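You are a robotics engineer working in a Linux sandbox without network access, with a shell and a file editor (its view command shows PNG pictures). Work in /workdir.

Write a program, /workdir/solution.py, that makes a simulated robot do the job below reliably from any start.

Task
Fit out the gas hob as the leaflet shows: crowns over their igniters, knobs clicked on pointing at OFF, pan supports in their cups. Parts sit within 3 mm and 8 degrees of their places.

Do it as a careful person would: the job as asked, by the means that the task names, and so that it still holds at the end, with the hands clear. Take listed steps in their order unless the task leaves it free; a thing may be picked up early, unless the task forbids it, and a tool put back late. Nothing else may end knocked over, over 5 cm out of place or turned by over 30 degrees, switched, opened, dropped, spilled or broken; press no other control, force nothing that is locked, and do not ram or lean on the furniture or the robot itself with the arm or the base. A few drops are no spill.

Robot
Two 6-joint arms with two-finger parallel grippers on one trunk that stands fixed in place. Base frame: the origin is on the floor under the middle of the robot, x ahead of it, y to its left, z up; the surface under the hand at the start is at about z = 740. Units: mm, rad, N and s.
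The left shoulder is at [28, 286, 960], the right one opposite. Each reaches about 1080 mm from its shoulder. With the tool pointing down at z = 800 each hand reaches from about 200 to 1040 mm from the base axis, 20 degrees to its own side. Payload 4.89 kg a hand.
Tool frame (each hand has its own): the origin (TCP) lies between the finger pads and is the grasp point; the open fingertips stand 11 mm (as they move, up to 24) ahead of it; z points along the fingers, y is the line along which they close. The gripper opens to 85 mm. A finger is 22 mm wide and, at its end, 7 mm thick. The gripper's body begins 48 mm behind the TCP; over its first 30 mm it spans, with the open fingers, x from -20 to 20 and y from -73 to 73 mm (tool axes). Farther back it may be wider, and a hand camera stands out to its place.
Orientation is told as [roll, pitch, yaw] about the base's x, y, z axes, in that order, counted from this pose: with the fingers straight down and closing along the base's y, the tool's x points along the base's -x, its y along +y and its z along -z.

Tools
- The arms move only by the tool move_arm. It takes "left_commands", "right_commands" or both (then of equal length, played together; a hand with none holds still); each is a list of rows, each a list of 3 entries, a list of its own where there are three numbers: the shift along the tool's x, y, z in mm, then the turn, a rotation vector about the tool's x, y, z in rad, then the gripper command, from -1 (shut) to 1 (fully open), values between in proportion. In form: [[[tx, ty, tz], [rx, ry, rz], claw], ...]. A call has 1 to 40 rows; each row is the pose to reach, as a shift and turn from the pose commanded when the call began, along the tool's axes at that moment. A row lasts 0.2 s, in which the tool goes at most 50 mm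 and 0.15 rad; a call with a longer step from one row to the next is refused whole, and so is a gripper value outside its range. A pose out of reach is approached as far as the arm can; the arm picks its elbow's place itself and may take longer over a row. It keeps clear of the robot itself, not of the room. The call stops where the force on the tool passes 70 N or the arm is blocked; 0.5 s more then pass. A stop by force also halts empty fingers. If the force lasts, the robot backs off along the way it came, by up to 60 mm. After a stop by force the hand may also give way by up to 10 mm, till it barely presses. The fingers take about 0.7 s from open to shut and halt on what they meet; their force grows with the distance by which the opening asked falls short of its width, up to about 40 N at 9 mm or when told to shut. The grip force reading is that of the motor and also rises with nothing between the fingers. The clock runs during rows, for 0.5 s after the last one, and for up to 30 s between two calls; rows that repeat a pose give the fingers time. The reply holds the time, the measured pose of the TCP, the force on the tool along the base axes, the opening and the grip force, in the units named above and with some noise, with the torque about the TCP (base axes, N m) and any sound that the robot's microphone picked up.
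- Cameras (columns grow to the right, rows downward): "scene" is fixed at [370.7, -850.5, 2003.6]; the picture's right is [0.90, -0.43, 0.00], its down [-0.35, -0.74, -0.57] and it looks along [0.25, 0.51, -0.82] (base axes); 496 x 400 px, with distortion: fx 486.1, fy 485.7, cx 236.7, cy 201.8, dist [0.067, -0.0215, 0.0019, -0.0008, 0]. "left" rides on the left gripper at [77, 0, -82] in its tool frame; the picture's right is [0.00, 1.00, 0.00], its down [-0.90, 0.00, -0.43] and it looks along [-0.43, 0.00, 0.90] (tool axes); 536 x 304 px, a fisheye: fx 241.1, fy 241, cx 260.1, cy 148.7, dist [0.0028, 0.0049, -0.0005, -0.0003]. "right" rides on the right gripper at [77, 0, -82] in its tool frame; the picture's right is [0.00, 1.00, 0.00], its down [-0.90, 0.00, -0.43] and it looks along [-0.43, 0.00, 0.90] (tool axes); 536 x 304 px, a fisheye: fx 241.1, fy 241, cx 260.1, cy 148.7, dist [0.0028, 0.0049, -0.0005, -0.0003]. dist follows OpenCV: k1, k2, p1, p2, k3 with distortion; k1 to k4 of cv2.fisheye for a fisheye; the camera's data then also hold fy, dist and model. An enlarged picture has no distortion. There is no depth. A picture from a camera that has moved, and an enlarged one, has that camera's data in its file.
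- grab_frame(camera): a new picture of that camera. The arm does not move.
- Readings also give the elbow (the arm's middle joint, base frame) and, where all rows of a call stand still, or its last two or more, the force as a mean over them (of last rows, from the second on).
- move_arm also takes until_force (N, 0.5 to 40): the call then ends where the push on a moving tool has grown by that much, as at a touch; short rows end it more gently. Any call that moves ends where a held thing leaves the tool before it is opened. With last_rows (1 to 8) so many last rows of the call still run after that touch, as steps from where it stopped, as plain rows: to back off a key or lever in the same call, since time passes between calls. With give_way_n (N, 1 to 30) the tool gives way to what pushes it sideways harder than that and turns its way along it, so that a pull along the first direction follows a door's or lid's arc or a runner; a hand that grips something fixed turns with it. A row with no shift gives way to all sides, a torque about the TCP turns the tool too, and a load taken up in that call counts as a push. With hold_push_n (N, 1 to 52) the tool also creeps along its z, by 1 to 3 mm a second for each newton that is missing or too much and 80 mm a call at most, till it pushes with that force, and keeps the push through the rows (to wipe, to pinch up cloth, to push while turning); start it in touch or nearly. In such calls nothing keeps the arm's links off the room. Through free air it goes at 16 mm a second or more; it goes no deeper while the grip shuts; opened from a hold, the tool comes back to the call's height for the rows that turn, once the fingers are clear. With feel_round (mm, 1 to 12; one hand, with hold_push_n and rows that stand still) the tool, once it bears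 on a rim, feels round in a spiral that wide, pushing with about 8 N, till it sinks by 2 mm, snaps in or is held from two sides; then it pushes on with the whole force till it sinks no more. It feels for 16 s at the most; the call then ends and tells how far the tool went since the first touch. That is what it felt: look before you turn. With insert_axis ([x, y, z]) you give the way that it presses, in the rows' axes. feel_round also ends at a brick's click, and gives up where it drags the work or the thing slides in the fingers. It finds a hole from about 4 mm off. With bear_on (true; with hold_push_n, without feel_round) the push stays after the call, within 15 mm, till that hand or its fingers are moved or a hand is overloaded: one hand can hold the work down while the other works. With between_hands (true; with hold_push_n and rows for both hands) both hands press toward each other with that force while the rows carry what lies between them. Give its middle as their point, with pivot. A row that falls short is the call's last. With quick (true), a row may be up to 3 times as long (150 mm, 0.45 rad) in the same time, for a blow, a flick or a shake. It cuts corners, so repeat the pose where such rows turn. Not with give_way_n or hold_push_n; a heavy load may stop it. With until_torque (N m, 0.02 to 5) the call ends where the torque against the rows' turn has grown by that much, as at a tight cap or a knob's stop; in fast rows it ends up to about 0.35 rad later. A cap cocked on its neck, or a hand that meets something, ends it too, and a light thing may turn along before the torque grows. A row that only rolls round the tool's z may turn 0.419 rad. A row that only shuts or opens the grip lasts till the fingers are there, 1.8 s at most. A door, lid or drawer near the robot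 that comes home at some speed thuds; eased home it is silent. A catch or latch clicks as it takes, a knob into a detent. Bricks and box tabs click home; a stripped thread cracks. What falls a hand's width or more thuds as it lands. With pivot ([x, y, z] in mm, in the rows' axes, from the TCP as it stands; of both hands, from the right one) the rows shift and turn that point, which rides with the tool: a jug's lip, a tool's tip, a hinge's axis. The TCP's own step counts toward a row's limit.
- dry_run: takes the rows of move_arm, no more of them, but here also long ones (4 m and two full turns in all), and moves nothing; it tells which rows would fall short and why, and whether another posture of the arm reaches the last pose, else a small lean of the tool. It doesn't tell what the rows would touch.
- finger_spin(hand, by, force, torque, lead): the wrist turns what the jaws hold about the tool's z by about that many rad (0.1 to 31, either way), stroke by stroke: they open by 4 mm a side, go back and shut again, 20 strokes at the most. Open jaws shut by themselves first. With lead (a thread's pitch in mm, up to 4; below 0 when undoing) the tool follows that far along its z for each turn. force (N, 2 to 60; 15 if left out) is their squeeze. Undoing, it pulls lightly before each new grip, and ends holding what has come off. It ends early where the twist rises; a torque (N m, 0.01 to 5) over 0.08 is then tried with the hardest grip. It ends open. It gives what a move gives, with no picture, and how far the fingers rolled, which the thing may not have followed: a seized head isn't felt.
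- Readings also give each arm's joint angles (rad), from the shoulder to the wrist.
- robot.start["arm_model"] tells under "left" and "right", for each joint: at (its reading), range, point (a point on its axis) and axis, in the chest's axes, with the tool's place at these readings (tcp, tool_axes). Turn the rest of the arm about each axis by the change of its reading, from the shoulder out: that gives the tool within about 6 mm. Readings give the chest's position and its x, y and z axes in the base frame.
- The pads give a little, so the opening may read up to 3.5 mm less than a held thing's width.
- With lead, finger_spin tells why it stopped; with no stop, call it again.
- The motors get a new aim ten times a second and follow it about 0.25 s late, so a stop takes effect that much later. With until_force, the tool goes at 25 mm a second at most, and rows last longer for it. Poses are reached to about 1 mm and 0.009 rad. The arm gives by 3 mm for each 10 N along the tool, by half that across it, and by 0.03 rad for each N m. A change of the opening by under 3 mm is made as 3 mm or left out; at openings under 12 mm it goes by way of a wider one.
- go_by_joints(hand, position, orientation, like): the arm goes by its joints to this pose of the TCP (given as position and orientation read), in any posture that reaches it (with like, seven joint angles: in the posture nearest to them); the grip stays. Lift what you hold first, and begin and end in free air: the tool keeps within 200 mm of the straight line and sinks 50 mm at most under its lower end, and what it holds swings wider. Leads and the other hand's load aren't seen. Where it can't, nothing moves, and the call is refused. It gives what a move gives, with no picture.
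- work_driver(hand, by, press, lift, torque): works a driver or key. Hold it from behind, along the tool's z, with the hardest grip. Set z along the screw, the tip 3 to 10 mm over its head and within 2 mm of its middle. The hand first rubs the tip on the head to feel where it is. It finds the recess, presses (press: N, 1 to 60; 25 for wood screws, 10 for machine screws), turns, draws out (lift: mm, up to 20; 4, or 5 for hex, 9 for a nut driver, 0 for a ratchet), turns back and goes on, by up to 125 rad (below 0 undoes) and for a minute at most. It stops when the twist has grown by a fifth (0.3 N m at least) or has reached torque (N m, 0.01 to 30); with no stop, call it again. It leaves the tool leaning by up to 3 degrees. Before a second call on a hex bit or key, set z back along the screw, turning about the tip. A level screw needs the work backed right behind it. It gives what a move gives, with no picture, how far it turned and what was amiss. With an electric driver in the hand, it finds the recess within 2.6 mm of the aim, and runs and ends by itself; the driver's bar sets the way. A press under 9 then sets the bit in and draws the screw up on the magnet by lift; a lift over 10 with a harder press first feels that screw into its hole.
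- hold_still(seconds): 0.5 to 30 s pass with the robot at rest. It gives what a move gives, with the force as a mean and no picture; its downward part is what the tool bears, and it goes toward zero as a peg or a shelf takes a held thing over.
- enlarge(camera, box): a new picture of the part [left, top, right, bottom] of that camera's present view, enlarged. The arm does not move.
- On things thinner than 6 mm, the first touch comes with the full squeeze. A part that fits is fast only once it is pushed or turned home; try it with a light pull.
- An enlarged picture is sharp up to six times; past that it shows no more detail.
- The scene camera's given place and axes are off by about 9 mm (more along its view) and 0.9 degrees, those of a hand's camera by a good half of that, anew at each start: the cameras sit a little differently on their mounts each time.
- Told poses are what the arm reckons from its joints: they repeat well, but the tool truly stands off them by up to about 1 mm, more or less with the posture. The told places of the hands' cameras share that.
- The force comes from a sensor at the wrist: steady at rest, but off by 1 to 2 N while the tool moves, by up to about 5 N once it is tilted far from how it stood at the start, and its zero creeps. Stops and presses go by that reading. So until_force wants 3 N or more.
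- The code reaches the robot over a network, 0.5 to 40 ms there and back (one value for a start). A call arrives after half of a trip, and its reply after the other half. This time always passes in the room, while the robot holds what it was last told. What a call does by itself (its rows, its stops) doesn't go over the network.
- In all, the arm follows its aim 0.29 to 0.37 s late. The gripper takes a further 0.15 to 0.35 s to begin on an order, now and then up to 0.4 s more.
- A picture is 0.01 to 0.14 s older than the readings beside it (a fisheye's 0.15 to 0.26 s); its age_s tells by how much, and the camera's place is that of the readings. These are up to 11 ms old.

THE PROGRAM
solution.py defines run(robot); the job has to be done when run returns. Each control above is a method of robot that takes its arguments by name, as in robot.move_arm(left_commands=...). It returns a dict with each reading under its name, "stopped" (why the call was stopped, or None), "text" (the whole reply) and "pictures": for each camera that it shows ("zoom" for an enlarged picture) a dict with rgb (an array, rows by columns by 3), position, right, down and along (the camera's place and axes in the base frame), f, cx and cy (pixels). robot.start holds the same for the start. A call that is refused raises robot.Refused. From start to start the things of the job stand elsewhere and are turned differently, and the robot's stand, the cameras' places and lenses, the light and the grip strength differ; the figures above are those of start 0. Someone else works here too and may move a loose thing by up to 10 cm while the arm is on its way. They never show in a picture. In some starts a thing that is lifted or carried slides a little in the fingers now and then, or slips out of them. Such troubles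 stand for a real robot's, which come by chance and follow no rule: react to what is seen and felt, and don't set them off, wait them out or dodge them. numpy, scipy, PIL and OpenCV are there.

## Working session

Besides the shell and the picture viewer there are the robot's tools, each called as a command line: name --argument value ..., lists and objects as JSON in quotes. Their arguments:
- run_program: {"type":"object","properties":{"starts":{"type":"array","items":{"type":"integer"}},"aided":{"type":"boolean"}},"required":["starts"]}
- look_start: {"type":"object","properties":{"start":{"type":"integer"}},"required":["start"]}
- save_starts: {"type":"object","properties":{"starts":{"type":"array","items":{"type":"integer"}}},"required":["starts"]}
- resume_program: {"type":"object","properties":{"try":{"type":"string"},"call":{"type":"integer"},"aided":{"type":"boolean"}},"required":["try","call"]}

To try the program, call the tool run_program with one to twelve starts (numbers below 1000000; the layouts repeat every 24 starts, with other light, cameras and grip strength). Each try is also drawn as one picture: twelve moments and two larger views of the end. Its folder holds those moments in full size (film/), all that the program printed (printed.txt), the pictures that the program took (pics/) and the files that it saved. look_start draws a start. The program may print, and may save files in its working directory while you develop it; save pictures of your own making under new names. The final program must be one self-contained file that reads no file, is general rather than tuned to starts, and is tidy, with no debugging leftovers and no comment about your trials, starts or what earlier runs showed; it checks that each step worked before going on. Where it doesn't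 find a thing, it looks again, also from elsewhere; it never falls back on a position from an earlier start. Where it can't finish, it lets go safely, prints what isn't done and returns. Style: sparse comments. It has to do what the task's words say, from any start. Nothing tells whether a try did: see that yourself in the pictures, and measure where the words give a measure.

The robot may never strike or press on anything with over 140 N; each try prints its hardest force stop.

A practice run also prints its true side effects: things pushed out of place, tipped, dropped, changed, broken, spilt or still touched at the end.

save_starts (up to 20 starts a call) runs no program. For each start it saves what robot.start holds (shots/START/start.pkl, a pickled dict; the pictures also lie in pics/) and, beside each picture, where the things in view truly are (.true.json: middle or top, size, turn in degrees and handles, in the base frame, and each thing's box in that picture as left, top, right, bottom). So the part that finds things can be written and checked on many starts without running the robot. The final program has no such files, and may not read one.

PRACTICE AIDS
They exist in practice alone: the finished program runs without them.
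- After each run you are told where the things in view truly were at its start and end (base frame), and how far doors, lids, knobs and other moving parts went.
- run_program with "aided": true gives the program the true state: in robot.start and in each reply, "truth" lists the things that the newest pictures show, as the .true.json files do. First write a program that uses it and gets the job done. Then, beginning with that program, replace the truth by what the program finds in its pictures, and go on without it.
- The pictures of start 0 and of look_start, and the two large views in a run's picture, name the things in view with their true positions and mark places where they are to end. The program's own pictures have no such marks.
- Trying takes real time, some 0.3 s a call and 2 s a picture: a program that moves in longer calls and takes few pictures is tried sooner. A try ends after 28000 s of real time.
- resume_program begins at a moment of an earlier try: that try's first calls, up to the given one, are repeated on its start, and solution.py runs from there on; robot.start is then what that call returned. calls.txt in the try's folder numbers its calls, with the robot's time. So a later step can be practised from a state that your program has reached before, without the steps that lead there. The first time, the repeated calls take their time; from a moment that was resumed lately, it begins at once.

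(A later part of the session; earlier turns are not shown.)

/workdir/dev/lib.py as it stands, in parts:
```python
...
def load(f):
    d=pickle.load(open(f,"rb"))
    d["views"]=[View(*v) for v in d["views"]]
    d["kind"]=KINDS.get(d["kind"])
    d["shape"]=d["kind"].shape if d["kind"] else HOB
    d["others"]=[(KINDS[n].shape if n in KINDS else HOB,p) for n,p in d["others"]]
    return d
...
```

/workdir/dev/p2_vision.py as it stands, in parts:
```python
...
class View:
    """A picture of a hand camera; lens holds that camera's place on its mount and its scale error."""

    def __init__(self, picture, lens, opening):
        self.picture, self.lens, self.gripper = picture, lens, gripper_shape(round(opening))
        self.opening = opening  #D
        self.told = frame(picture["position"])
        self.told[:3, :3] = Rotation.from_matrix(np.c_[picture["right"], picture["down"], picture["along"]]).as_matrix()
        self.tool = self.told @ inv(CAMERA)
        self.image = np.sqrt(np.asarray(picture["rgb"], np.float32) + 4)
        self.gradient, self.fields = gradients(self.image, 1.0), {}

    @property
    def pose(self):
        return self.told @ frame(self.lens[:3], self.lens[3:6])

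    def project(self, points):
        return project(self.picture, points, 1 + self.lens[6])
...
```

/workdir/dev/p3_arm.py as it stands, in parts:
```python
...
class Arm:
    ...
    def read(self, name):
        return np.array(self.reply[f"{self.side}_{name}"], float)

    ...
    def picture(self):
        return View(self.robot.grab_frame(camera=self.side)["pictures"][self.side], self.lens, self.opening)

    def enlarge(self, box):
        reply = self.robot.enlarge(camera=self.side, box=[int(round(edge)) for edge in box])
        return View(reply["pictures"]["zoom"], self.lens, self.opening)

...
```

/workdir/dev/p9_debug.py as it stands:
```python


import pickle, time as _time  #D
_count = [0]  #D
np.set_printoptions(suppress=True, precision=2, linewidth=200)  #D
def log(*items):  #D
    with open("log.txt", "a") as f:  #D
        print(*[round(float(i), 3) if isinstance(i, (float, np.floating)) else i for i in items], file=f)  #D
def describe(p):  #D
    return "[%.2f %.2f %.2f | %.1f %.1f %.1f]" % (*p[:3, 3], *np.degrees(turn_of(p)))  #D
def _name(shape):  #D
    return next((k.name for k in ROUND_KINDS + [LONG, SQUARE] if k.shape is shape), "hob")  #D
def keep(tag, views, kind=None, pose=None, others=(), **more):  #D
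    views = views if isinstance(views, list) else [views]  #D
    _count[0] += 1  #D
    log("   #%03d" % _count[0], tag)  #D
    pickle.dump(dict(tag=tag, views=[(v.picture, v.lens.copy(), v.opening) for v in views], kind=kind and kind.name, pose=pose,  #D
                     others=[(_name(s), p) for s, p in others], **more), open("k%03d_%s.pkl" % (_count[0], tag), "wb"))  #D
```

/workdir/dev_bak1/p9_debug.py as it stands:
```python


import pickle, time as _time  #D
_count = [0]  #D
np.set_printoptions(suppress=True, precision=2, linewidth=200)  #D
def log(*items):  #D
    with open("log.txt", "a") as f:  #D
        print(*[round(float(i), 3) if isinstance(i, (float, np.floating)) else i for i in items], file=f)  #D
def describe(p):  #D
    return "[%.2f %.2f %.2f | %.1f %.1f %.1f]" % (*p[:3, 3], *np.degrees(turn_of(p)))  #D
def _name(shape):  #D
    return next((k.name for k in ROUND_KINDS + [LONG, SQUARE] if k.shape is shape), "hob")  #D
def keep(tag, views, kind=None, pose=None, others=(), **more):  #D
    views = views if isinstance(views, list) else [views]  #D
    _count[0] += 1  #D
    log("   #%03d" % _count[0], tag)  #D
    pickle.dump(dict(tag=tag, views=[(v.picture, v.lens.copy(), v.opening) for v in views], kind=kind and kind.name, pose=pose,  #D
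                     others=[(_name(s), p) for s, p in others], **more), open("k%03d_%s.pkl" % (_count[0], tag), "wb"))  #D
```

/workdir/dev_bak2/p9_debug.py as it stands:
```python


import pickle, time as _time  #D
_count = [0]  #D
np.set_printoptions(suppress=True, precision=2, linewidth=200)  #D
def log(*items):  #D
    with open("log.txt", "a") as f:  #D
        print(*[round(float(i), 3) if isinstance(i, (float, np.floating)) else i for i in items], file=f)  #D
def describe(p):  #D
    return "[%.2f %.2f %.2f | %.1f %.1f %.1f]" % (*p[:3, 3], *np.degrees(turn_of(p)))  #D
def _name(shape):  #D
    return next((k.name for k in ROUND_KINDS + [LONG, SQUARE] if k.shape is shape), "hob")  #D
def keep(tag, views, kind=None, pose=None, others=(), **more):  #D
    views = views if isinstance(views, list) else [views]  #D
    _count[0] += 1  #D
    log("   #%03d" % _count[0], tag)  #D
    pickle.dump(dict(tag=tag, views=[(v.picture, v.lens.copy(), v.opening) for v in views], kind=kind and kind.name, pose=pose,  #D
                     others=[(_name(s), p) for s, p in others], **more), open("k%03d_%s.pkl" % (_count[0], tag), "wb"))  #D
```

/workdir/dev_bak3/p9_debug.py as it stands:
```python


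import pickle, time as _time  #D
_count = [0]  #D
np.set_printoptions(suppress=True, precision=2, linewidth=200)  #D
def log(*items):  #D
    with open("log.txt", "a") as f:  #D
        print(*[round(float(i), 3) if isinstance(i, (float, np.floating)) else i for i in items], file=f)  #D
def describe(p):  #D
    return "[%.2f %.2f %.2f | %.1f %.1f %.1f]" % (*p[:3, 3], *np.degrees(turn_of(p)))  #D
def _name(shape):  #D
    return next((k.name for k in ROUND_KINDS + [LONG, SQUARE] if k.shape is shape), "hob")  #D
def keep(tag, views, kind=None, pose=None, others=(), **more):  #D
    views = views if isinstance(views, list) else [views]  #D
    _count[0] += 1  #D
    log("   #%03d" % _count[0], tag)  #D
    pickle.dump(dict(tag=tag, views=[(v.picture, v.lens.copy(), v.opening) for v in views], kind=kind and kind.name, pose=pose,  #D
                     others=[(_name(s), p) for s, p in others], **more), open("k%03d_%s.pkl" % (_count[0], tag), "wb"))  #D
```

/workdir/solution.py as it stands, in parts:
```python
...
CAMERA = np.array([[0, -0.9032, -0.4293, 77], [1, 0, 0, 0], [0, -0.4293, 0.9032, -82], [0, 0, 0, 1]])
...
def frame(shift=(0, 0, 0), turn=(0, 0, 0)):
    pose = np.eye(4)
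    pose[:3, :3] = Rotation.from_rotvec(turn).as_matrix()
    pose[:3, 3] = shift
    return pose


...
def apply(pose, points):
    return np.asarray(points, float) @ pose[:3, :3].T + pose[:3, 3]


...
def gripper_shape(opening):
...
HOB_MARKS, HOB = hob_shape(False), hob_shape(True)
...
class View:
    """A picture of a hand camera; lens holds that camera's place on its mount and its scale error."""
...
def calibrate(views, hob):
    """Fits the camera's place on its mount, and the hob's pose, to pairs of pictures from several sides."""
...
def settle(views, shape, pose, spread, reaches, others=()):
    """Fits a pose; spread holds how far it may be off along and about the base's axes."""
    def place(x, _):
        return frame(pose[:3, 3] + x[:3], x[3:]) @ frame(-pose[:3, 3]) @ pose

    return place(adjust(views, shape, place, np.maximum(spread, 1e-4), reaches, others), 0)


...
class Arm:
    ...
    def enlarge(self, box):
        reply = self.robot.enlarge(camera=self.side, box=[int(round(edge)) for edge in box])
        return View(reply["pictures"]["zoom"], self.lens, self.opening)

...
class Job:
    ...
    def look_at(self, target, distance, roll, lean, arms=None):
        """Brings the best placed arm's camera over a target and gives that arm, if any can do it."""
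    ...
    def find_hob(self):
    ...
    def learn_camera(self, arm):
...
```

```bash
cd /workdir; cat > dev/x6.py <<'E'

def run(robot):
    job = Job(robot)
    job.find_hob()
    for arm in job.arms:
        for x, y, distance, roll, lean in ((-130, 0, 330, 0, -0.25), (-150, 0, 210, 0, 0.35), (-140, 0, 230, -1.4, 0),
                                               (-150, 0, 210, -2.9, 0.5), (-140, 0, 230, 1.4, 0.1),
                                               (80, -30 * arm.mirror[1, 1], 330, 0, -0.1), (0, -450 * arm.mirror[1, 1], 250, 0, 0), (200, -350 * arm.mirror[1, 1], 250, 1, 0)):
            if job.look_at(apply(job.world.hob, (x, y, 0)), distance, roll, lean, [arm]):
                t0 = arm.tool
                for k in range(2):
                    reply = robot.enlarge(camera=arm.side, box=[200, 100, 260, 160])
                    v = View(reply["pictures"]["zoom"], arm.lens, 85)
                    has = arm.side + "_position" in reply
                    if has:
                        arm.reply = reply
                    log(arm.side, has, "tool frame", describe(inv(t0) @ v.tool), describe(inv(arm.tool) @ v.tool), "base", (v.tool - arm.tool)[:3, 3], "moved", describe(inv(t0) @ arm.tool))
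    log(reply.keys(), reply["text"])
    log(robot.grab_frame(camera="left")["text"])
    log(robot.start["text"])
E
cat dev/p[1-5]_*.py dev/p9_debug.py dev/x6.py > solution.py
```

```text
(no output)
```

run_program --starts '[107,22]' --aided true

```text
start 107: the program ran to its end; ended at 104 s after 57 calls; force stops 0; side effects: none; picture: runs/030_start107/film.png
truly, at the start (base frame, mm): small burner crown middle [725.0, -238.0, 750.0], turned -76.0 degrees; small burner cap middle [818.0, -226.0, 747.0], turned -81.0 degrees; medium burner crown middle [729.0, -314.0, 750.0], turned -125.0 degrees; medium burner cap middle [831.0, -311.0, 747.0], turned -162.0 degrees; large burner crown middle [758.0, -434.0, 750.0], turned -124.0 degrees; large burner cap middle [1006.0, -328.0, 747.0], turned 123.0 degrees; knob bezel middle [885.0, -233.0, 744.0], turned -177.0 degrees; knob bezel middle [869.0, -485.0, 744.0], turned 64.0 degrees; knob bezel middle [626.0, -442.0, 744.0], turned 100.0 degrees; long pan support middle [647.0, 441.0, 763.0], turned -95.0 degrees; square pan support middle [572.0, -300.0, 763.0], turned -90.0 degrees; hob knob middle [999.0, 373.0, 754.0], turned -76.0 degrees; hob knob middle [1026.0, 468.0, 754.0], turned -97.0 degrees; hob knob middle [859.0, 609.0, 754.0], turned 81.0 degrees
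truly, at the end (base frame, mm): small burner crown middle [725.0, -238.0, 750.0], turned -76.0 degrees; small burner cap middle [818.0, -226.0, 747.0], turned -81.0 degrees; medium burner crown middle [729.0, -314.0, 750.0], turned -125.0 degrees; medium burner cap middle [831.0, -311.0, 747.0], turned -162.0 degrees; large burner crown middle [758.0, -434.0, 750.0], turned -124.0 degrees; large burner cap middle [1006.0, -328.0, 747.0], turned 123.0 degrees; knob bezel middle [885.0, -233.0, 744.0], turned -177.0 degrees; knob bezel middle [869.0, -485.0, 744.0], turned 64.0 degrees; knob bezel middle [626.0, -442.0, 744.0], turned 100.0 degrees; long pan support middle [647.0, 441.0, 763.0], turned -95.0 degrees; square pan support middle [572.0, -300.0, 763.0], turned -90.0 degrees; hob knob middle [999.0, 373.0, 754.0], turned -76.0 degrees; hob knob middle [1026.0, 468.0, 754.0], turned -97.0 degrees; hob knob middle [859.0, 609.0, 754.0], turned 81.0 degrees; burner carton middle [1175.0, 545.0, 775.0], turned -82.0 degrees

start 22: the program ran to its end; ended at 102 s after 57 calls; force stops 0; side effects: none; picture: runs/030_start22/film.png
truly, at the start (base frame, mm): small burner crown middle [730.0, -199.0, 750.0], turned 72.0 degrees; small burner cap middle [863.0, -215.0, 747.0], turned -102.0 degrees; medium burner crown middle [834.0, -313.0, 750.0], turned -149.0 degrees; medium burner cap middle [1040.0, -344.0, 747.0], turned 103.0 degrees; large burner crown middle [635.0, -454.0, 750.0], turned 29.0 degrees; large burner cap middle [858.0, -502.0, 747.0], turned 106.0 degrees; knob bezel middle [942.0, -305.0, 744.0], turned -14.0 degrees; knob bezel middle [970.0, -233.0, 744.0], turned 76.0 degrees; knob bezel middle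 [936.0, -394.0, 744.0], turned -11.0 degrees; long pan support middle [639.0, 478.0, 763.0], turned 68.0 degrees; square pan support middle [572.0, -300.0, 763.0], turned -90.0 degrees; hob knob middle [1056.0, 286.0, 754.0], turned -51.0 degrees; hob knob middle [962.0, 398.0, 754.0], turned 63.0 degrees; hob knob middle [872.0, 444.0, 754.0], turned 179.0 degrees
truly, at the end (base frame, mm): small burner crown middle [730.0, -199.0, 750.0], turned 72.0 degrees; small burner cap middle [863.0, -215.0, 747.0], turned -102.0 degrees; medium burner crown middle [834.0, -313.0, 750.0], turned -149.0 degrees; medium burner cap middle [1040.0, -344.0, 747.0], turned 103.0 degrees; large burner crown middle [635.0, -454.0, 750.0], turned 29.0 degrees; large burner cap middle [858.0, -502.0, 747.0], turned 106.0 degrees; knob bezel middle [942.0, -305.0, 744.0], turned -14.0 degrees; knob bezel middle [970.0, -233.0, 744.0], turned 76.0 degrees; knob bezel middle [936.0, -394.0, 744.0], turned -11.0 degrees; long pan support middle [639.0, 478.0, 763.0], turned 68.0 degrees; square pan support middle [572.0, -300.0, 763.0], turned -90.0 degrees; hob knob middle [1056.0, 286.0, 754.0], turned -51.0 degrees; hob knob middle [962.0, 398.0, 754.0], turned 63.0 degrees; hob knob middle [872.0, 444.0, 754.0], turned 179.0 degrees; burner carton middle [1175.0, 545.0, 775.0], turned -82.0 degrees; hob leaflet middle [1107.0, 25.0, 873.0], turned -90.0 degrees
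```

```bash
cd /workdir; cp final_v1.py solution.py; cut -c1-330 runs/029_start107/log.txt; head -32 runs/029_start22/log.txt | cut -c1-220
```

```text
cut: runs/029_start107/log.txt: No such file or directory
head: cannot open 'runs/029_start22/log.txt' for reading: No such file or directory
```

```bash
cd /workdir; ls -d runs/02[89]* runs/03*; cut -c1-330 runs/030_start107/log.txt | head -70; head -32 runs/030_start22/log.txt | cut -c1-220
```

```text
runs/028_start107
runs/030_start107
runs/030_start22
right False tool frame [-0.18 -0.25 -0.27 | 0.1 0.1 0.1] [-0.18 -0.25 -0.27 | 0.1 0.1 0.1] base [ 0.33 -0.08  0.22] moved [0.00 0.00 0.00 | -0.0 0.0 -0.0]
right False tool frame [-0.11 -0.19 -0.26 | 0.1 0.0 0.1] [-0.11 -0.19 -0.26 | 0.1 0.0 0.1] base [ 0.24 -0.07  0.22] moved [0.00 0.00 0.00 | -0.0 0.0 -0.0]
right False tool frame [-0.87 -0.15 -0.23 | 0.1 -0.0 0.1] [-0.87 -0.15 -0.23 | 0.1 -0.0 0.1] base [0.7  0.28 0.51] moved [0.00 0.00 0.00 | -0.0 0.0 -0.0]
right False tool frame [-0.79 -0.10 -0.25 | 0.1 -0.0 0.1] [-0.79 -0.10 -0.25 | 0.1 -0.0 0.1] base [0.6  0.28 0.51] moved [0.00 0.00 0.00 | -0.0 0.0 -0.0]
right False tool frame [-0.17 -0.37 -0.23 | -0.1 0.1 0.1] [-0.17 -0.37 -0.23 | -0.1 0.1 0.1] base [0.26 0.31 0.23] moved [0.00 0.00 0.00 | 0.0 0.0 0.0]
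right False tool frame [-0.08 -0.33 -0.23 | -0.1 0.1 0.1] [-0.08 -0.33 -0.23 | -0.1 0.1 0.1] base [0.27 0.21 0.23] moved [0.00 0.00 0.00 | 0.0 0.0 0.0]
right False tool frame [0.31 -0.01 -0.01 | -0.1 -0.0 -0.0] [0.31 -0.01 -0.01 | -0.1 -0.0 -0.0] base [0.25 0.09 0.15] moved [0.00 -0.00 -0.00 | 0.0 0.0 -0.0]
right False tool frame [0.31 -0.01 -0.00 | -0.1 -0.0 -0.0] [0.31 -0.01 -0.00 | -0.1 -0.0 -0.0] base [0.26 0.09 0.15] moved [0.00 -0.00 -0.00 | 0.0 0.0 -0.0]
right False tool frame [-0.51 0.38 -0.07 | 0.1 -0.2 0.0] [-0.51 0.38 -0.07 | 0.1 -0.2 0.0] base [ 0.61 -0.14  0.12] moved [0.00 -0.00 0.00 | -0.0 0.0 0.0]
right False tool frame [-0.51 0.39 -0.07 | 0.1 -0.2 0.0] [-0.51 0.39 -0.07 | 0.1 -0.2 0.0] base [ 0.62 -0.13  0.12] moved [0.00 -0.00 0.00 | -0.0 0.0 0.0]
right False tool frame [-0.58 0.07 -0.38 | 0.0 -0.1 0.0] [-0.58 0.07 -0.38 | 0.0 -0.1 0.0] base [0.51 0.29 0.37] moved [0.00 0.00 0.00 | -0.0 0.0 -0.0]
right False tool frame [-0.58 0.06 -0.37 | 0.0 -0.1 0.0] [-0.58 0.06 -0.37 | 0.0 -0.1 0.0] base [0.52 0.28 0.37] moved [0.00 0.00 0.00 | -0.0 0.0 -0.0]
right False tool frame [-0.49 0.20 -0.53 | 0.1 -0.1 0.1] [-0.49 0.20 -0.53 | 0.1 -0.1 0.1] base [0.52 0.12 0.52] moved [-0.00 -0.00 0.00 | -0.0 0.0 -0.0]
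right False tool frame [-0.50 0.20 -0.53 | 0.1 -0.1 0.1] [-0.50 0.20 -0.53 | 0.1 -0.1 0.1] base [0.53 0.12 0.53] moved [-0.00 -0.00 0.00 | -0.0 0.0 -0.0]
right False tool frame [-0.11 0.32 -0.34 | 0.0 -0.1 0.1] [-0.11 0.32 -0.34 | 0.0 -0.1 0.1] base [0.33 0.08 0.34] moved [0.00 0.00 0.00 | -0.0 0.0 0.0]
right False tool frame [-0.11 0.32 -0.34 | 0.1 -0.1 0.1] [-0.11 0.32 -0.34 | 0.1 -0.1 0.1] base [0.33 0.08 0.34] moved [0.00 0.00 0.00 | -0.0 0.0 0.0]
left False tool frame [-1.78 -1.28 3.13 | 0.1 -0.1 0.1] [-1.78 -1.28 3.13 | 0.1 -0.1 0.1] base [ 0.42 -1.54 -3.48] moved [-0.00 -0.00 0.00 | -0.0 -0.0 -0.0]
left False tool frame [-1.79 -1.28 3.12 | 0.1 -0.1 0.1] [-1.79 -1.28 3.12 | 0.1 -0.1 0.1] base [ 0.43 -1.54 -3.47] moved [-0.00 -0.00 0.00 | -0.0 -0.0 -0.0]
left False tool frame [-1.68 -1.39 3.42 | 0.0 -0.1 0.0] [-1.68 -1.39 3.42 | 0.0 -0.1 0.0] base [ 2.02 -2.33 -2.63] moved [0.00 0.00 0.00 | -0.0 0.0 -0.0]
left False tool frame [-1.68 -1.39 3.42 | 0.0 -0.1 0.0] [-1.68 -1.39 3.42 | 0.0 -0.1 0.0] base [ 2.02 -2.33 -2.63] moved [0.00 0.00 0.00 | -0.0 0.0 -0.0]
left False tool frame [-2.93 0.16 3.34 | 0.1 -0.1 0.0] [-2.93 0.16 3.34 | 0.1 -0.1 0.0] base [-0.54 -2.88 -3.34] moved [0.00 -0.00 -0.00 | 0.0 0.0 0.0]
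left False tool frame [-2.92 0.17 3.44 | 0.1 -0.1 0.0] [-2.92 0.17 3.44 | 0.1 -0.1 0.0] base [-0.54 -2.88 -3.44] moved [0.00 -0.00 -0.00 | 0.0 0.0 0.0]
left False tool frame [-1.68 1.21 3.67 | -0.1 0.0 0.0] [-1.68 1.21 3.67 | -0.1 0.0 0.0] base [-0.06 -1.68 -3.87] moved [0.00 -0.00 0.00 | -0.0 0.0 -0.0]
left False tool frame [-1.68 1.22 3.67 | -0.1 0.0 0.0] [-1.68 1.22 3.67 | -0.1 0.0 0.0] base [-0.07 -1.68 -3.86] moved [0.00 -0.00 0.00 | -0.0 0.0 -0.0]
left False tool frame [-0.45 -0.68 3.51 | 0.1 -0.0 0.1] [-0.45 -0.68 3.51 | 0.1 -0.0 0.1] base [ 1.13 -0.06 -3.42] moved [0.00 0.00 0.00 | -0.0 0.0 -0.0]
left False tool frame [-0.45 -0.68 3.50 | 0.1 -0.0 0.1] [-0.45 -0.68 3.50 | 0.1 -0.0 0.1] base [ 1.14 -0.05 -3.41] moved [0.00 0.00 0.00 | -0.0 0.0 -0.0]
left False tool frame [-1.76 -1.25 3.52 | 0.1 -0.1 -0.0] [-1.76 -1.25 3.52 | 0.1 -0.1 -0.0] base [ 1.04 -1.54 -3.69] moved [0.00 0.00 0.00 | 0.0 0.0 0.0]
left False tool frame [-1.76 -1.24 3.53 | 0.1 -0.1 -0.0] [-1.76 -1.24 3.53 | 0.1 -0.1 -0.0] base [ 1.04 -1.54 -3.69] moved [0.00 0.00 0.00 | 0.0 0.0 0.0]
left False tool frame [-1.06 -1.01 3.55 | 0.1 -0.0 0.1] [-1.06 -1.01 3.55 | 0.1 -0.0 0.1] base [ 1.33 -0.58 -3.56] moved [-0.00 0.00 0.00 | 0.0 -0.0 0.0]
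left False tool frame [-1.07 -1.01 3.55 | 0.1 -0.0 0.1] [-1.07 -1.01 3.55 | 0.1 -0.0 0.1] base [ 1.33 -0.58 -3.55] moved [-0.00 0.00 0.00 | 0.0 -0.0 0.0]
left False tool frame [-0.40 -0.30 3.45 | 0.0 0.0 -0.0] [-0.40 -0.30 3.45 | 0.0 0.0 -0.0] base [ 0.44  0.25 -3.45] moved [0.00 0.00 0.00 | 0.0 0.0 0.0]
left False tool frame [-0.40 -0.31 3.35 | 0.0 0.0 -0.0] [-0.40 -0.31 3.35 | 0.0 0.0 -0.0] base [ 0.44  0.25 -3.35] moved [0.00 0.00 0.00 | 0.0 0.0 0.0]
dict_keys(['stopped', 'text', '8.29 times; it has an f, cx and cy of its own', 'truth', 'pictures']) 8.29 times; it has an f, cx and cy of its own
taken
time: 0.0
left_position: [574.9, 229.2, 1062.8]
left_orientation: [0.0, -0.002, -0.002]
left_ft_force: [0.0, 0.0, 0.0]
left_wrist_torque: [0.0, 0.0, 0.0]
left_width: 85.2
left_grasp_force: 0.0
left_joint angles: [0.108, 0.113, 0.0, 1.656, 1.772, 1.571, 0.108]
left_elbow: [107.1, 408.0, 1382.0]
right_position: [632.6, -234.6, 1085.2]
right_orientation: [0.0, 0.0, 0.0]
right_ft_force: [0.0, 0.0, 0.0]
right_wrist_torque: [0.0, 0.0, 0.0]
right_width: 85.2
right_grasp_force: 0.1
right_joint angles: [0.089, 0.232, 0.0, 1.457, 1.689, 1.571, 0.089]
right_elbow: [156.1, -403.8, 1374.0]
chest position: [0.0, -0.1, 960.0]
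chest axes: [[1.0, -0.0002, 0.0], [0.0002, 1.0, 0.0], [0.0, 0.0, 1.0]]
right False tool frame [0.61 -0.14 -0.27 | -0.0 -0.1 -0.1] [0.61 -0.14 -0.27 | -0.0 -0.1 -0.1] base [-0.37 -0.39  0.41] moved [0.00 0.00 0.00 | 0.0 0.0 0.0]
right False tool frame [0.60 -0.15 -0.28 | -0.0 -0.1 -0.1] [0.60 -0.15 -0.28 | -0.0 -0.1 -0.1] base [-0.36 -0.39  0.41] moved [0.00 0.00 0.00 | 0.0 0.0 0.0]
right False tool frame [-0.31 -0.16 -0.35 | -0.0 -0.1 -0.0] [-0.31 -0.16 -0.35 | -0.0 -0.1 -0.0] base [ 0.23 -0.04  0.44] moved [-0.00 -0.00 0.00 | 0.0 0.0 -0.0]
right False tool frame [-0.32 -0.16 -0.36 | -0.0 -0.1 -0.0] [-0.32 -0.16 -0.36 | -0.0 -0.1 -0.0] base [ 0.23 -0.04  0.44] moved [-0.00 -0.00 0.00 | 0.0 0.0 -0.0]
right False tool frame [-0.07 0.28 -0.75 | 0.0 -0.1 -0.1] [-0.07 0.28 -0.75 | 0.0 -0.1 -0.1] base [-0.28 -0.04  0.75] moved [0.00 0.00 0.00 | -0.0 0.0 -0.0]
right False tool frame [-0.07 0.27 -0.76 | 0.0 -0.1 -0.1] [-0.07 0.27 -0.76 | 0.0 -0.1 -0.1] base [-0.28 -0.04  0.76] moved [0.00 0.00 0.00 | -0.0 0.0 -0.0]
right False tool frame [-0.06 0.24 -0.44 | 0.0 -0.0 0.0] [-0.06 0.24 -0.44 | 0.0 -0.0 0.0] base [-0.15 -0.35  0.32] moved [-0.00 0.00 -0.00 | 0.0 -0.0 0.0]
right False tool frame [-0.06 0.24 -0.44 | 0.0 -0.0 0.0] [-0.06 0.24 -0.44 | 0.0 -0.0 0.0] base [-0.15 -0.35  0.32] moved [-0.00 0.00 -0.00 | 0.0 -0.0 0.0]
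right False tool frame [-0.40 -0.07 -0.52 | -0.0 0.0 -0.0] [-0.40 -0.07 -0.52 | -0.0 0.0 -0.0] base [ 0.16 -0.38  0.52] moved [-0.00 0.00 0.00 | 0.0 0.0 0.0]
right False tool frame [-0.47 0.01 -0.52 | -0.0 -0.0 -0.0] [-0.47 0.01 -0.52 | -0.0 -0.0 -0.0] base [ 0.27 -0.38  0.52] moved [-0.00 0.00 0.00 | 0.0 0.0 0.0]
right False tool frame [-0.05 -0.32 -0.58 | 0.0 -0.1 -0.0] [-0.05 -0.32 -0.58 | 0.0 -0.1 -0.0] base [ 0.17 -0.28  0.58] moved [0.00 0.00 0.00 | 0.0 0.0 0.0]
right False tool frame [0.03 -0.29 -0.68 | 0.0 -0.1 -0.0] [0.03 -0.29 -0.68 | 0.0 -0.1 -0.0] base [ 0.08 -0.28  0.68] moved [0.00 0.00 0.00 | 0.0 0.0 0.0]
right False tool frame [-0.54 -0.27 -0.57 | -0.1 -0.0 -0.1] [-0.54 -0.27 -0.57 | -0.1 -0.0 -0.1] base [ 0.48 -0.36  0.57] moved [0.00 0.00 0.00 | -0.0 0.0 0.0]
right False tool frame [-0.44 -0.28 -0.58 | -0.1 -0.0 -0.1] [-0.44 -0.28 -0.58 | -0.1 -0.0 -0.1] base [ 0.39 -0.36  0.57] moved [0.00 0.00 0.00 | -0.0 0.0 0.0]
right False tool frame [-0.29 -0.23 -0.49 | -0.0 -0.1 -0.1] [-0.29 -0.23 -0.49 | -0.0 -0.1 -0.1] base [-0.04 -0.37  0.49] moved [-0.00 -0.00 0.00 | 0.0 0.0 0.0]
right False tool frame [-0.30 -0.21 -0.59 | -0.0 -0.1 -0.1] [-0.30 -0.21 -0.59 | -0.0 -0.1 -0.1] base [-0.03 -0.36  0.6 ] moved [-0.00 -0.00 0.00 | 0.0 0.0 0.0]
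left False tool frame [0.41 1.01 0.97 | 0.0 0.0 -0.1] [0.41 1.01 0.97 | 0.0 0.0 -0.1] base [-0.19  1.18 -0.84] moved [0.00 0.00 0.00 | 0.0 -0.0 0.0]
left False tool frame [0.41 1.01 0.97 | 0.0 0.0 -0.1] [0.41 1.01 0.97 | 0.0 0.0 -0.1] base [-0.19  1.18 -0.84] moved [0.00 0.00 0.00 | 0.0 -0.0 0.0]
left False tool frame [0.71 0.95 0.57 | -0.0 -0.0 -0.0] [0.71 0.95 0.57 | -0.0 -0.0 -0.0] base [-0.05  1.06 -0.79] moved [0.00 0.00 0.00 | 0.0 -0.0 -0.0]
left False tool frame [0.68 0.96 0.48 | -0.0 -0.0 -0.0] [0.68 0.96 0.48 | -0.0 -0.0 -0.0] base [-0.04  1.07 -0.69] moved [0.00 0.00 0.00 | 0.0 -0.0 -0.0]
left False tool frame [0.91 -0.72 0.82 | 0.0 -0.0 -0.1] [0.91 -0.72 0.82 | 0.0 -0.0 -0.1] base [-0.46  1.07 -0.82] moved [0.00 0.00 0.00 | -0.0 0.0 -0.0]
left False tool frame [0.91 -0.72 0.82 | 0.0 -0.0 -0.1] [0.91 -0.72 0.82 | 0.0 -0.0 -0.1] base [-0.46  1.06 -0.81] moved [0.00 0.00 0.00 | -0.0 0.0 -0.0]
left False tool frame [-1.06 -1.25 0.24 | 0.1 -0.1 -0.0] [-1.06 -1.25 0.24 | 0.1 -0.1 -0.0] base [-0.56  1.31 -0.84] moved [0.00 0.00 -0.00 | 0.0 -0.0 -0.0]
left False tool frame [-1.06 -1.26 0.24 | 0.1 -0.1 -0.0] [-1.06 -1.26 0.24 | 0.1 -0.1 -0.0] base [-0.56  1.32 -0.84] moved [0.00 0.00 -0.00 | 0.0 -0.0 -0.0]
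left False tool frame [-0.78 1.20 0.60 | -0.0 -0.1 -0.1] [-0.78 1.20 0.60 | -0.0 -0.1 -0.1] base [-0.55  1.27 -0.7 ] moved [0.00 0.00 0.00 | 0.0 0.0 -0.0]
left False tool frame [-0.92 1.16 0.61 | -0.0 -0.1 -0.1] [-0.92 1.16 0.61 | -0.0 -0.1 -0.1] base [-0.45  1.37 -0.7 ] moved [0.00 0.00 0.00 | 0.0 0.0 -0.0]
left False tool frame [0.82 0.94 1.11 | -0.0 -0.0 -0.1] [0.82 0.94 1.11 | -0.0 -0.0 -0.1] base [-0.65  1.15 -1.03] moved [0.00 0.00 0.00 | -0.0 0.0 0.0]
left False tool frame [0.82 0.94 1.01 | -0.0 -0.0 -0.1] [0.82 0.94 1.01 | -0.0 -0.0 -0.1] base [-0.64  1.16 -0.92] moved [0.00 0.00 0.00 | -0.0 0.0 0.0]
left False tool frame [-0.15 1.21 0.72 | -0.1 -0.1 -0.1] [-0.15 1.21 0.72 | -0.1 -0.1 -0.1] base [-0.25  1.2  -0.72] moved [0.00 0.00 -0.00 | 0.0 -0.0 -0.0]
left False tool frame [-0.15 1.21 0.72 | -0.1 -0.1 -0.1] [-0.15 1.21 0.72 | -0.1 -0.1 -0.1] base [-0.25  1.2  -0.72] moved [0.00 0.00 -0.00 | 0.0 -0.0 -0.0]
left False tool frame [-1.20 1.19 0.76 | -0.0 -0.1 -0.0] [-1.20 1.19 0.76 | -0.0 -0.1 -0.0] base [-0.61  1.58 -0.76] moved [0.00 0.00 -0.00 | -0.0 -0.0 -0.0]
left False tool frame [-1.20 1.18 0.76 | -0.0 -0.1 -0.0] [-1.20 1.18 0.76 | -0.0 -0.1 -0.0] base [-0.6   1.57 -0.76] moved [0.00 0.00 -0.00 | -0.0 -0.0 -0.0]
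```

```bash
cd /workdir; python3 - <<'E'
import re
def sub(f,a,b):
    s=open(f).read(); assert s.count(a)==1,(f,a,s.count(a)); open(f,"w").write(s.replace(a,b))
sub("dev/p2_vision.py",'''    """A picture of a hand camera; lens holds that camera's place on its mount and its scale error."""

    def __init__(self, picture, lens, opening):
        self.picture, self.lens, self.gripper = picture, lens, gripper_shape(round(opening))
        self.opening = opening  #D
        self.told = frame(picture["position"])
        self.told[:3, :3] = Rotation.from_matrix(np.c_[picture["right"], picture["down"], picture["along"]]).as_matrix()
        self.tool = self.told @ inv(CAMERA)
''','''    """A picture of a hand camera; lens holds that camera's place on its mount and its scale error."""

    def __init__(self, picture, tool, lens, opening):
        self.picture, self.tool, self.lens, self.gripper = picture, tool, lens, gripper_shape(round(opening))
        self.opening = opening  #D
''')
sub("dev/p2_vision.py","return self.told @ frame(self.lens[:3], self.lens[3:6])","return self.tool @ CAMERA @ frame(self.lens[:3], self.lens[3:6])")
sub("dev/p3_arm.py",'["pictures"][self.side], self.lens, self.opening)','["pictures"][self.side], self.tool, self.lens, self.opening)')
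sub("dev/p3_arm.py",'View(reply["pictures"]["zoom"], self.lens, self.opening)','View(reply["pictures"]["zoom"], self.tool, self.lens, self.opening)')
sub("dev/p9_debug.py","(v.picture, v.lens.copy(), v.opening)","(v.picture, v.tool, v.lens.copy(), v.opening)")
E
python3 - <<'E'
import pickle,json,numpy as np
st=pickle.load(open("/workdir/shots/107/start.pkl","rb"))
print({k:v for k,v in st["pictures"]["left"].items() if k!="rgb"})
E
cat > dev/x7.py <<'E'

def run(robot):
    job = Job(robot)
    job.find_hob()
    for arm in job.arms:
        job.learn_camera(arm)
E
cat dev/p[1-5]_*.py dev/p9_debug.py dev/x7.py > solution.py; python3 -m py_compile solution.py
```

```text
{'position': array([ 499.2,  228. , 1141.2]), 'right': array([ 0.0016,  1.    , -0.0014]), 'down': array([ 9.022e-01, -8.000e-04,  4.315e-01]), 'along': array([ 0.4315, -0.002 , -0.9022]), 'f': 241.1, 'cx': 260.1, 'cy': 148.7, 'fy': 241.0, 'dist': array([ 0.0028,  0.0049, -0.0005, -0.0003]), 'model': 'fisheye', 'age_s': 0.186}
```

run_program --starts '[107,22,12,4]' --aided true

```text
start 107: the program ran to its end; ended at 93 s after 51 calls; force stops 0; side effects: none; picture: runs/031_start107/film.png
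truly, at the start (base frame, mm): small burner crown middle [725.0, -238.0, 750.0], turned -76.0 degrees; small burner cap middle [818.0, -226.0, 747.0], turned -81.0 degrees; medium burner crown middle [729.0, -314.0, 750.0], turned -125.0 degrees; medium burner cap middle [831.0, -311.0, 747.0], turned -162.0 degrees; large burner crown middle [758.0, -434.0, 750.0], turned -124.0 degrees; large burner cap middle [1006.0, -328.0, 747.0], turned 123.0 degrees; knob bezel middle [885.0, -233.0, 744.0], turned -177.0 degrees; knob bezel middle [869.0, -485.0, 744.0], turned 64.0 degrees; knob bezel middle [626.0, -442.0, 744.0], turned 100.0 degrees; long pan support middle [647.0, 441.0, 763.0], turned -95.0 degrees; square pan support middle [572.0, -300.0, 763.0], turned -90.0 degrees; hob knob middle [999.0, 373.0, 754.0], turned -76.0 degrees; hob knob middle [1026.0, 468.0, 754.0], turned -97.0 degrees; hob knob middle [859.0, 609.0, 754.0], turned 81.0 degrees
truly, at the end (base frame, mm): small burner crown middle [725.0, -238.0, 750.0], turned -76.0 degrees; small burner cap middle [818.0, -226.0, 747.0], turned -81.0 degrees; medium burner crown middle [729.0, -314.0, 750.0], turned -125.0 degrees; medium burner cap middle [831.0, -311.0, 747.0], turned -162.0 degrees; large burner crown middle [758.0, -434.0, 750.0], turned -124.0 degrees; large burner cap middle [1006.0, -328.0, 747.0], turned 123.0 degrees; knob bezel middle [885.0, -233.0, 744.0], turned -177.0 degrees; knob bezel middle [869.0, -485.0, 744.0], turned 64.0 degrees; knob bezel middle [626.0, -442.0, 744.0], turned 100.0 degrees; long pan support middle [647.0, 441.0, 763.0], turned -95.0 degrees; square pan support middle [572.0, -300.0, 763.0], turned -90.0 degrees; hob knob middle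 [999.0, 373.0, 754.0], turned -76.0 degrees; hob knob middle [1026.0, 468.0, 754.0], turned -97.0 degrees; hob knob middle [859.0, 609.0, 754.0], turned 81.0 degrees; hob leaflet middle [1126.0, -18.0, 873.0], turned -96.0 degrees

start 22: the program ran to its end; ended at 91 s after 50 calls; force stops 0; side effects: none; picture: runs/031_start22/film.png
truly, at the start (base frame, mm): small burner crown middle [730.0, -199.0, 750.0], turned 72.0 degrees; small burner cap middle [863.0, -215.0, 747.0], turned -102.0 degrees; medium burner crown middle [834.0, -313.0, 750.0], turned -149.0 degrees; medium burner cap middle [1040.0, -344.0, 747.0], turned 103.0 degrees; large burner crown middle [635.0, -454.0, 750.0], turned 29.0 degrees; large burner cap middle [858.0, -502.0, 747.0], turned 106.0 degrees; knob bezel middle [942.0, -305.0, 744.0], turned -14.0 degrees; knob bezel middle [970.0, -233.0, 744.0], turned 76.0 degrees; knob bezel middle [936.0, -394.0, 744.0], turned -11.0 degrees; long pan support middle [639.0, 478.0, 763.0], turned 68.0 degrees; square pan support middle [572.0, -300.0, 763.0], turned -90.0 degrees; hob knob middle [1056.0, 286.0, 754.0], turned -51.0 degrees; hob knob middle [962.0, 398.0, 754.0], turned 63.0 degrees; hob knob middle [872.0, 444.0, 754.0], turned 179.0 degrees
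truly, at the end (base frame, mm): small burner crown middle [730.0, -199.0, 750.0], turned 72.0 degrees; small burner cap middle [863.0, -215.0, 747.0], turned -102.0 degrees; medium burner crown middle [834.0, -313.0, 750.0], turned -149.0 degrees; medium burner cap middle [1040.0, -344.0, 747.0], turned 103.0 degrees; large burner crown middle [635.0, -454.0, 750.0], turned 29.0 degrees; large burner cap middle [858.0, -502.0, 747.0], turned 106.0 degrees; knob bezel middle [942.0, -305.0, 744.0], turned -14.0 degrees; knob bezel middle [970.0, -233.0, 744.0], turned 76.0 degrees; knob bezel middle [936.0, -394.0, 744.0], turned -11.0 degrees; long pan support middle [639.0, 478.0, 763.0], turned 68.0 degrees; square pan support middle [572.0, -300.0, 763.0], turned -90.0 degrees; hob knob middle [1056.0, 286.0, 754.0], turned -51.0 degrees; hob knob middle [962.0, 398.0, 754.0], turned 63.0 degrees; hob knob middle [872.0, 444.0, 754.0], turned 179.0 degrees; hob leaflet middle [1107.0, 25.0, 873.0], turned -90.0 degrees

start 12: the program ran to its end; ended at 82 s after 45 calls; force stops 0; side effects: none; picture: runs/031_start12/film.png
truly, at the start (base frame, mm): small burner crown middle [607.0, 113.0, 750.0], turned 152.0 degrees; small burner cap middle [683.0, 80.0, 747.0], turned -67.0 degrees; medium burner crown middle [597.0, 12.0, 750.0], turned 94.0 degrees; medium burner cap middle [698.0, 3.0, 747.0], turned -85.0 degrees; large burner crown middle [525.0, -116.0, 750.0], turned 23.0 degrees; large burner cap middle [814.0, 64.0, 747.0], turned -117.0 degrees; knob bezel middle [976.0, 93.0, 744.0], turned 50.0 degrees; knob bezel middle [672.0, -99.0, 744.0], turned -150.0 degrees; knob bezel middle [857.0, -81.0, 744.0],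 turned -105.0 degrees; long pan support middle [507.0, 792.0, 763.0], turned -90.0 degrees; square pan support middle [411.0, 61.0, 763.0], turned -87.0 degrees; hob knob middle [805.0, 738.0, 754.0], turned 46.0 degrees; hob knob middle [854.0, 798.0, 754.0], turned -83.0 degrees; hob knob middle [718.0, 949.0, 754.0], turned -71.0 degrees
truly, at the end (base frame, mm): small burner crown middle [607.0, 113.0, 750.0], turned 152.0 degrees; small burner cap middle [683.0, 80.0, 747.0], turned -67.0 degrees; medium burner crown middle [597.0, 12.0, 750.0], turned 94.0 degrees; medium burner cap middle [698.0, 3.0, 747.0], turned -85.0 degrees; large burner crown middle [525.0, -116.0, 750.0], turned 23.0 degrees; large burner cap middle [814.0, 64.0, 747.0], turned -117.0 degrees; knob bezel middle [976.0, 93.0, 744.0], turned 50.0 degrees; knob bezel middle [672.0, -99.0, 744.0], turned -150.0 degrees; knob bezel middle [857.0, -81.0, 744.0], turned -105.0 degrees; long pan support middle [507.0, 792.0, 763.0], turned -90.0 degrees; square pan support middle [411.0, 61.0, 763.0], turned -87.0 degrees; hob knob middle [805.0, 738.0, 754.0], turned 46.0 degrees; hob knob middle [718.0, 949.0, 754.0], turned -71.0 degrees; hob leaflet middle [970.0, 402.0, 873.0], turned -89.0 degrees

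start 4: the program ran to its end; ended at 92 s after 51 calls; force stops 0; side effects: none; picture: runs/031_start4/film.png
truly, at the start (base frame, mm): small burner crown middle [731.0, -176.0, 750.0], turned 9.0 degrees; small burner cap middle [845.0, -201.0, 747.0], turned -11.0 degrees; medium burner crown middle [721.0, -261.0, 750.0], turned -98.0 degrees; medium burner cap middle [881.0, -307.0, 747.0], turned 28.0 degrees; large burner crown middle [592.0, -402.0, 750.0], turned -79.0 degrees; large burner cap middle [840.0, -454.0, 747.0], turned -177.0 degrees; knob bezel middle [935.0, -227.0, 744.0], turned 11.0 degrees; knob bezel middle [1033.0, -312.0, 744.0], turned 89.0 degrees; knob bezel middle [938.0, -428.0, 744.0], turned -15.0 degrees; long pan support middle [678.0, 554.0, 763.0], turned 168.0 degrees; square pan support middle [556.0, -234.0, 763.0], turned -92.0 degrees; hob knob middle [894.0, 401.0, 754.0], turned -114.0 degrees; hob knob middle [1068.0, 394.0, 754.0], turned -8.0 degrees; hob knob middle [878.0, 605.0, 754.0], turned -135.0 degrees
truly, at the end (base frame, mm): small burner crown middle [731.0, -176.0, 750.0], turned 9.0 degrees; small burner cap middle [845.0, -201.0, 747.0], turned -11.0 degrees; medium burner crown middle [721.0, -261.0, 750.0], turned -98.0 degrees; medium burner cap middle [881.0, -307.0, 747.0], turned 28.0 degrees; large burner crown middle [592.0, -402.0, 750.0], turned -79.0 degrees; large burner cap middle [840.0, -454.0, 747.0], turned -177.0 degrees; knob bezel middle [935.0, -227.0, 744.0], turned 11.0 degrees; knob bezel middle [1033.0, -312.0, 744.0], turned 89.0 degrees; knob bezel middle [938.0, -428.0, 744.0], turned -15.0 degrees; long pan support middle [678.0,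 554.0, 763.0], turned 168.0 degrees; square pan support middle [556.0, -234.0, 763.0], turned -92.0 degrees; hob knob middle [894.0, 401.0, 754.0], turned -114.0 degrees; hob knob middle [1068.0, 394.0, 754.0], turned -8.0 degrees; hob knob middle [878.0, 605.0, 754.0], turned -135.0 degrees; hob leaflet middle [1120.0, 42.0, 873.0], turned -94.0 degrees
```

```bash
cd /workdir; cp final_v1.py solution.py; R=$(ls -d runs/0*_start12 | tail -1 | cut -c6-8); echo $R; cat > /tmp/c3.py <<E
exec(open("/workdir/dev/lib.py").read())
for r in sorted(glob.glob("/workdir/runs/${R}_start*")):
  for k in ("001","002"):
    d=pickle.load(open(glob.glob(r+f"/k{k}_*")[0],"rb"))
    for mode in ("tool","told"):
        lens=np.zeros(7); views=[]
        for p,t,_,o in d["views"]:
            if mode=="told":
                told=frame(p["position"]); told[:3,:3]=Rotation.from_matrix(np.c_[p["right"],p["down"],p["along"]]).as_matrix(); t=told@inv(CAMERA)
            views.append(View(p,t,lens,o))
        hob,sh=calibrate(views,d["hob"])
        res=[ (settle(views[i:i+2],HOB_MARKS,hob,(2,2,2,0,0,0),(2,1,0.5,0.5))-hob)[:3,3] for i in range(0,len(views),2)]
        print(r[-8:],k,mode,np.round(lens*[1,1,1,1e3,1e3,1e3,1e3],1),np.round(hob[:3,3],2),"share %.3f"%np.mean(sh),"rms",np.round(np.sqrt(np.mean(np.square(res),0)),2))
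E
python3 /tmp/c3.py
```

```text
031
start107 001 tool [-3.2 -1.2  4.4  1.9 -6.8 -1.4 -1.3] [715.23  64.39 782.18] share 0.979 rms [0.18 0.08 0.22]
start107 001 told [-4.1 -1.1  3.5  2.4 -2.6 -3.3 -0.2] [715.47  64.64 782.98] share 0.981 rms [0.15 0.11 0.2 ]
start107 002 tool [  0.3  -4.5 -11.6 -10.   -4.   -4.6  -3.8] [715.33  65.06 783.24] share 0.970 rms [0.1  0.12 0.23]
start107 002 told [  0.6  -5.3 -14.9 -11.6  -4.7  -3.8  -3.2] [715.32  63.31 782.59] share 0.982 rms [0.11 0.08 0.18]
_start12 001 tool [ 2.6 -0.2 -7.2 -0.9  2.4  4.9 -1. ] [565.12 415.02 782.9 ] share 0.950 rms [0.1  0.06 0.13]
_start12 001 told [ 2.1 -0.1 -6.8  0.6  4.2  4.7 -3.6] [565.62 414.77 783.33] share 0.934 rms [0.17 0.13 0.19]
_start12 002 tool [ 1.8  0.3 -2.1  4.6  3.   1.7 -2. ] [565.46 414.9  782.17] share 0.986 rms [0.03 0.07 0.11]
_start12 002 told [ 1.8  0.6 -3.7  5.5  1.9  2.6 -0.7] [565.   415.32 782.64] share 0.987 rms [0.07 0.05 0.11]
_start22 001 tool [-0.3 -0.2  1.  -4.2 -6.3  7.8 -1.7] [715.26  64.97 781.97] share 0.976 rms [0.2  0.12 0.18]
_start22 001 told [-0.1 -0.7  0.3 -5.8 -7.2  8.1 -1.5] [715.15  64.76 782.92] share 0.981 rms [0.06 0.08 0.19]
_start22 002 tool [ 4.7  3.3 15.   3.1  3.5 -0.9  0.5] [714.95  65.42 780.93] share 0.913 rms [0.17 0.19 0.19]
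_start22 002 told [ 3.8  4.3 14.1  7.   7.7 -2.3 -0.7] [714.36  67.51 781.45] share 0.970 rms [0.16 0.08 0.28]
1_start4 001 tool [ -0.3  -1.   -0.4 -16.2  -8.7  11.   -0.8] [715.63 114.71 782.11] share 0.979 rms [0.1  0.11 0.18]
1_start4 001 told [ -0.6  -0.6  -0.6 -14.6  -7.4  10.9  -2.7] [715.82 114.93 782.98] share 0.972 rms [0.06 0.04 0.17]
1_start4 002 tool [  1.7  -2.6 -10.9  -6.8   1.9   6.9  -1.1] [715.22 115.2  782.34] share 0.986 rms [0.09 0.11 0.12]
1_start4 002 told [  1.9  -2.  -11.7  -4.7   0.6   8.3  -1.2] [714.14 115.1  782.33] share 0.991 rms [0.1  0.07 0.19]
```

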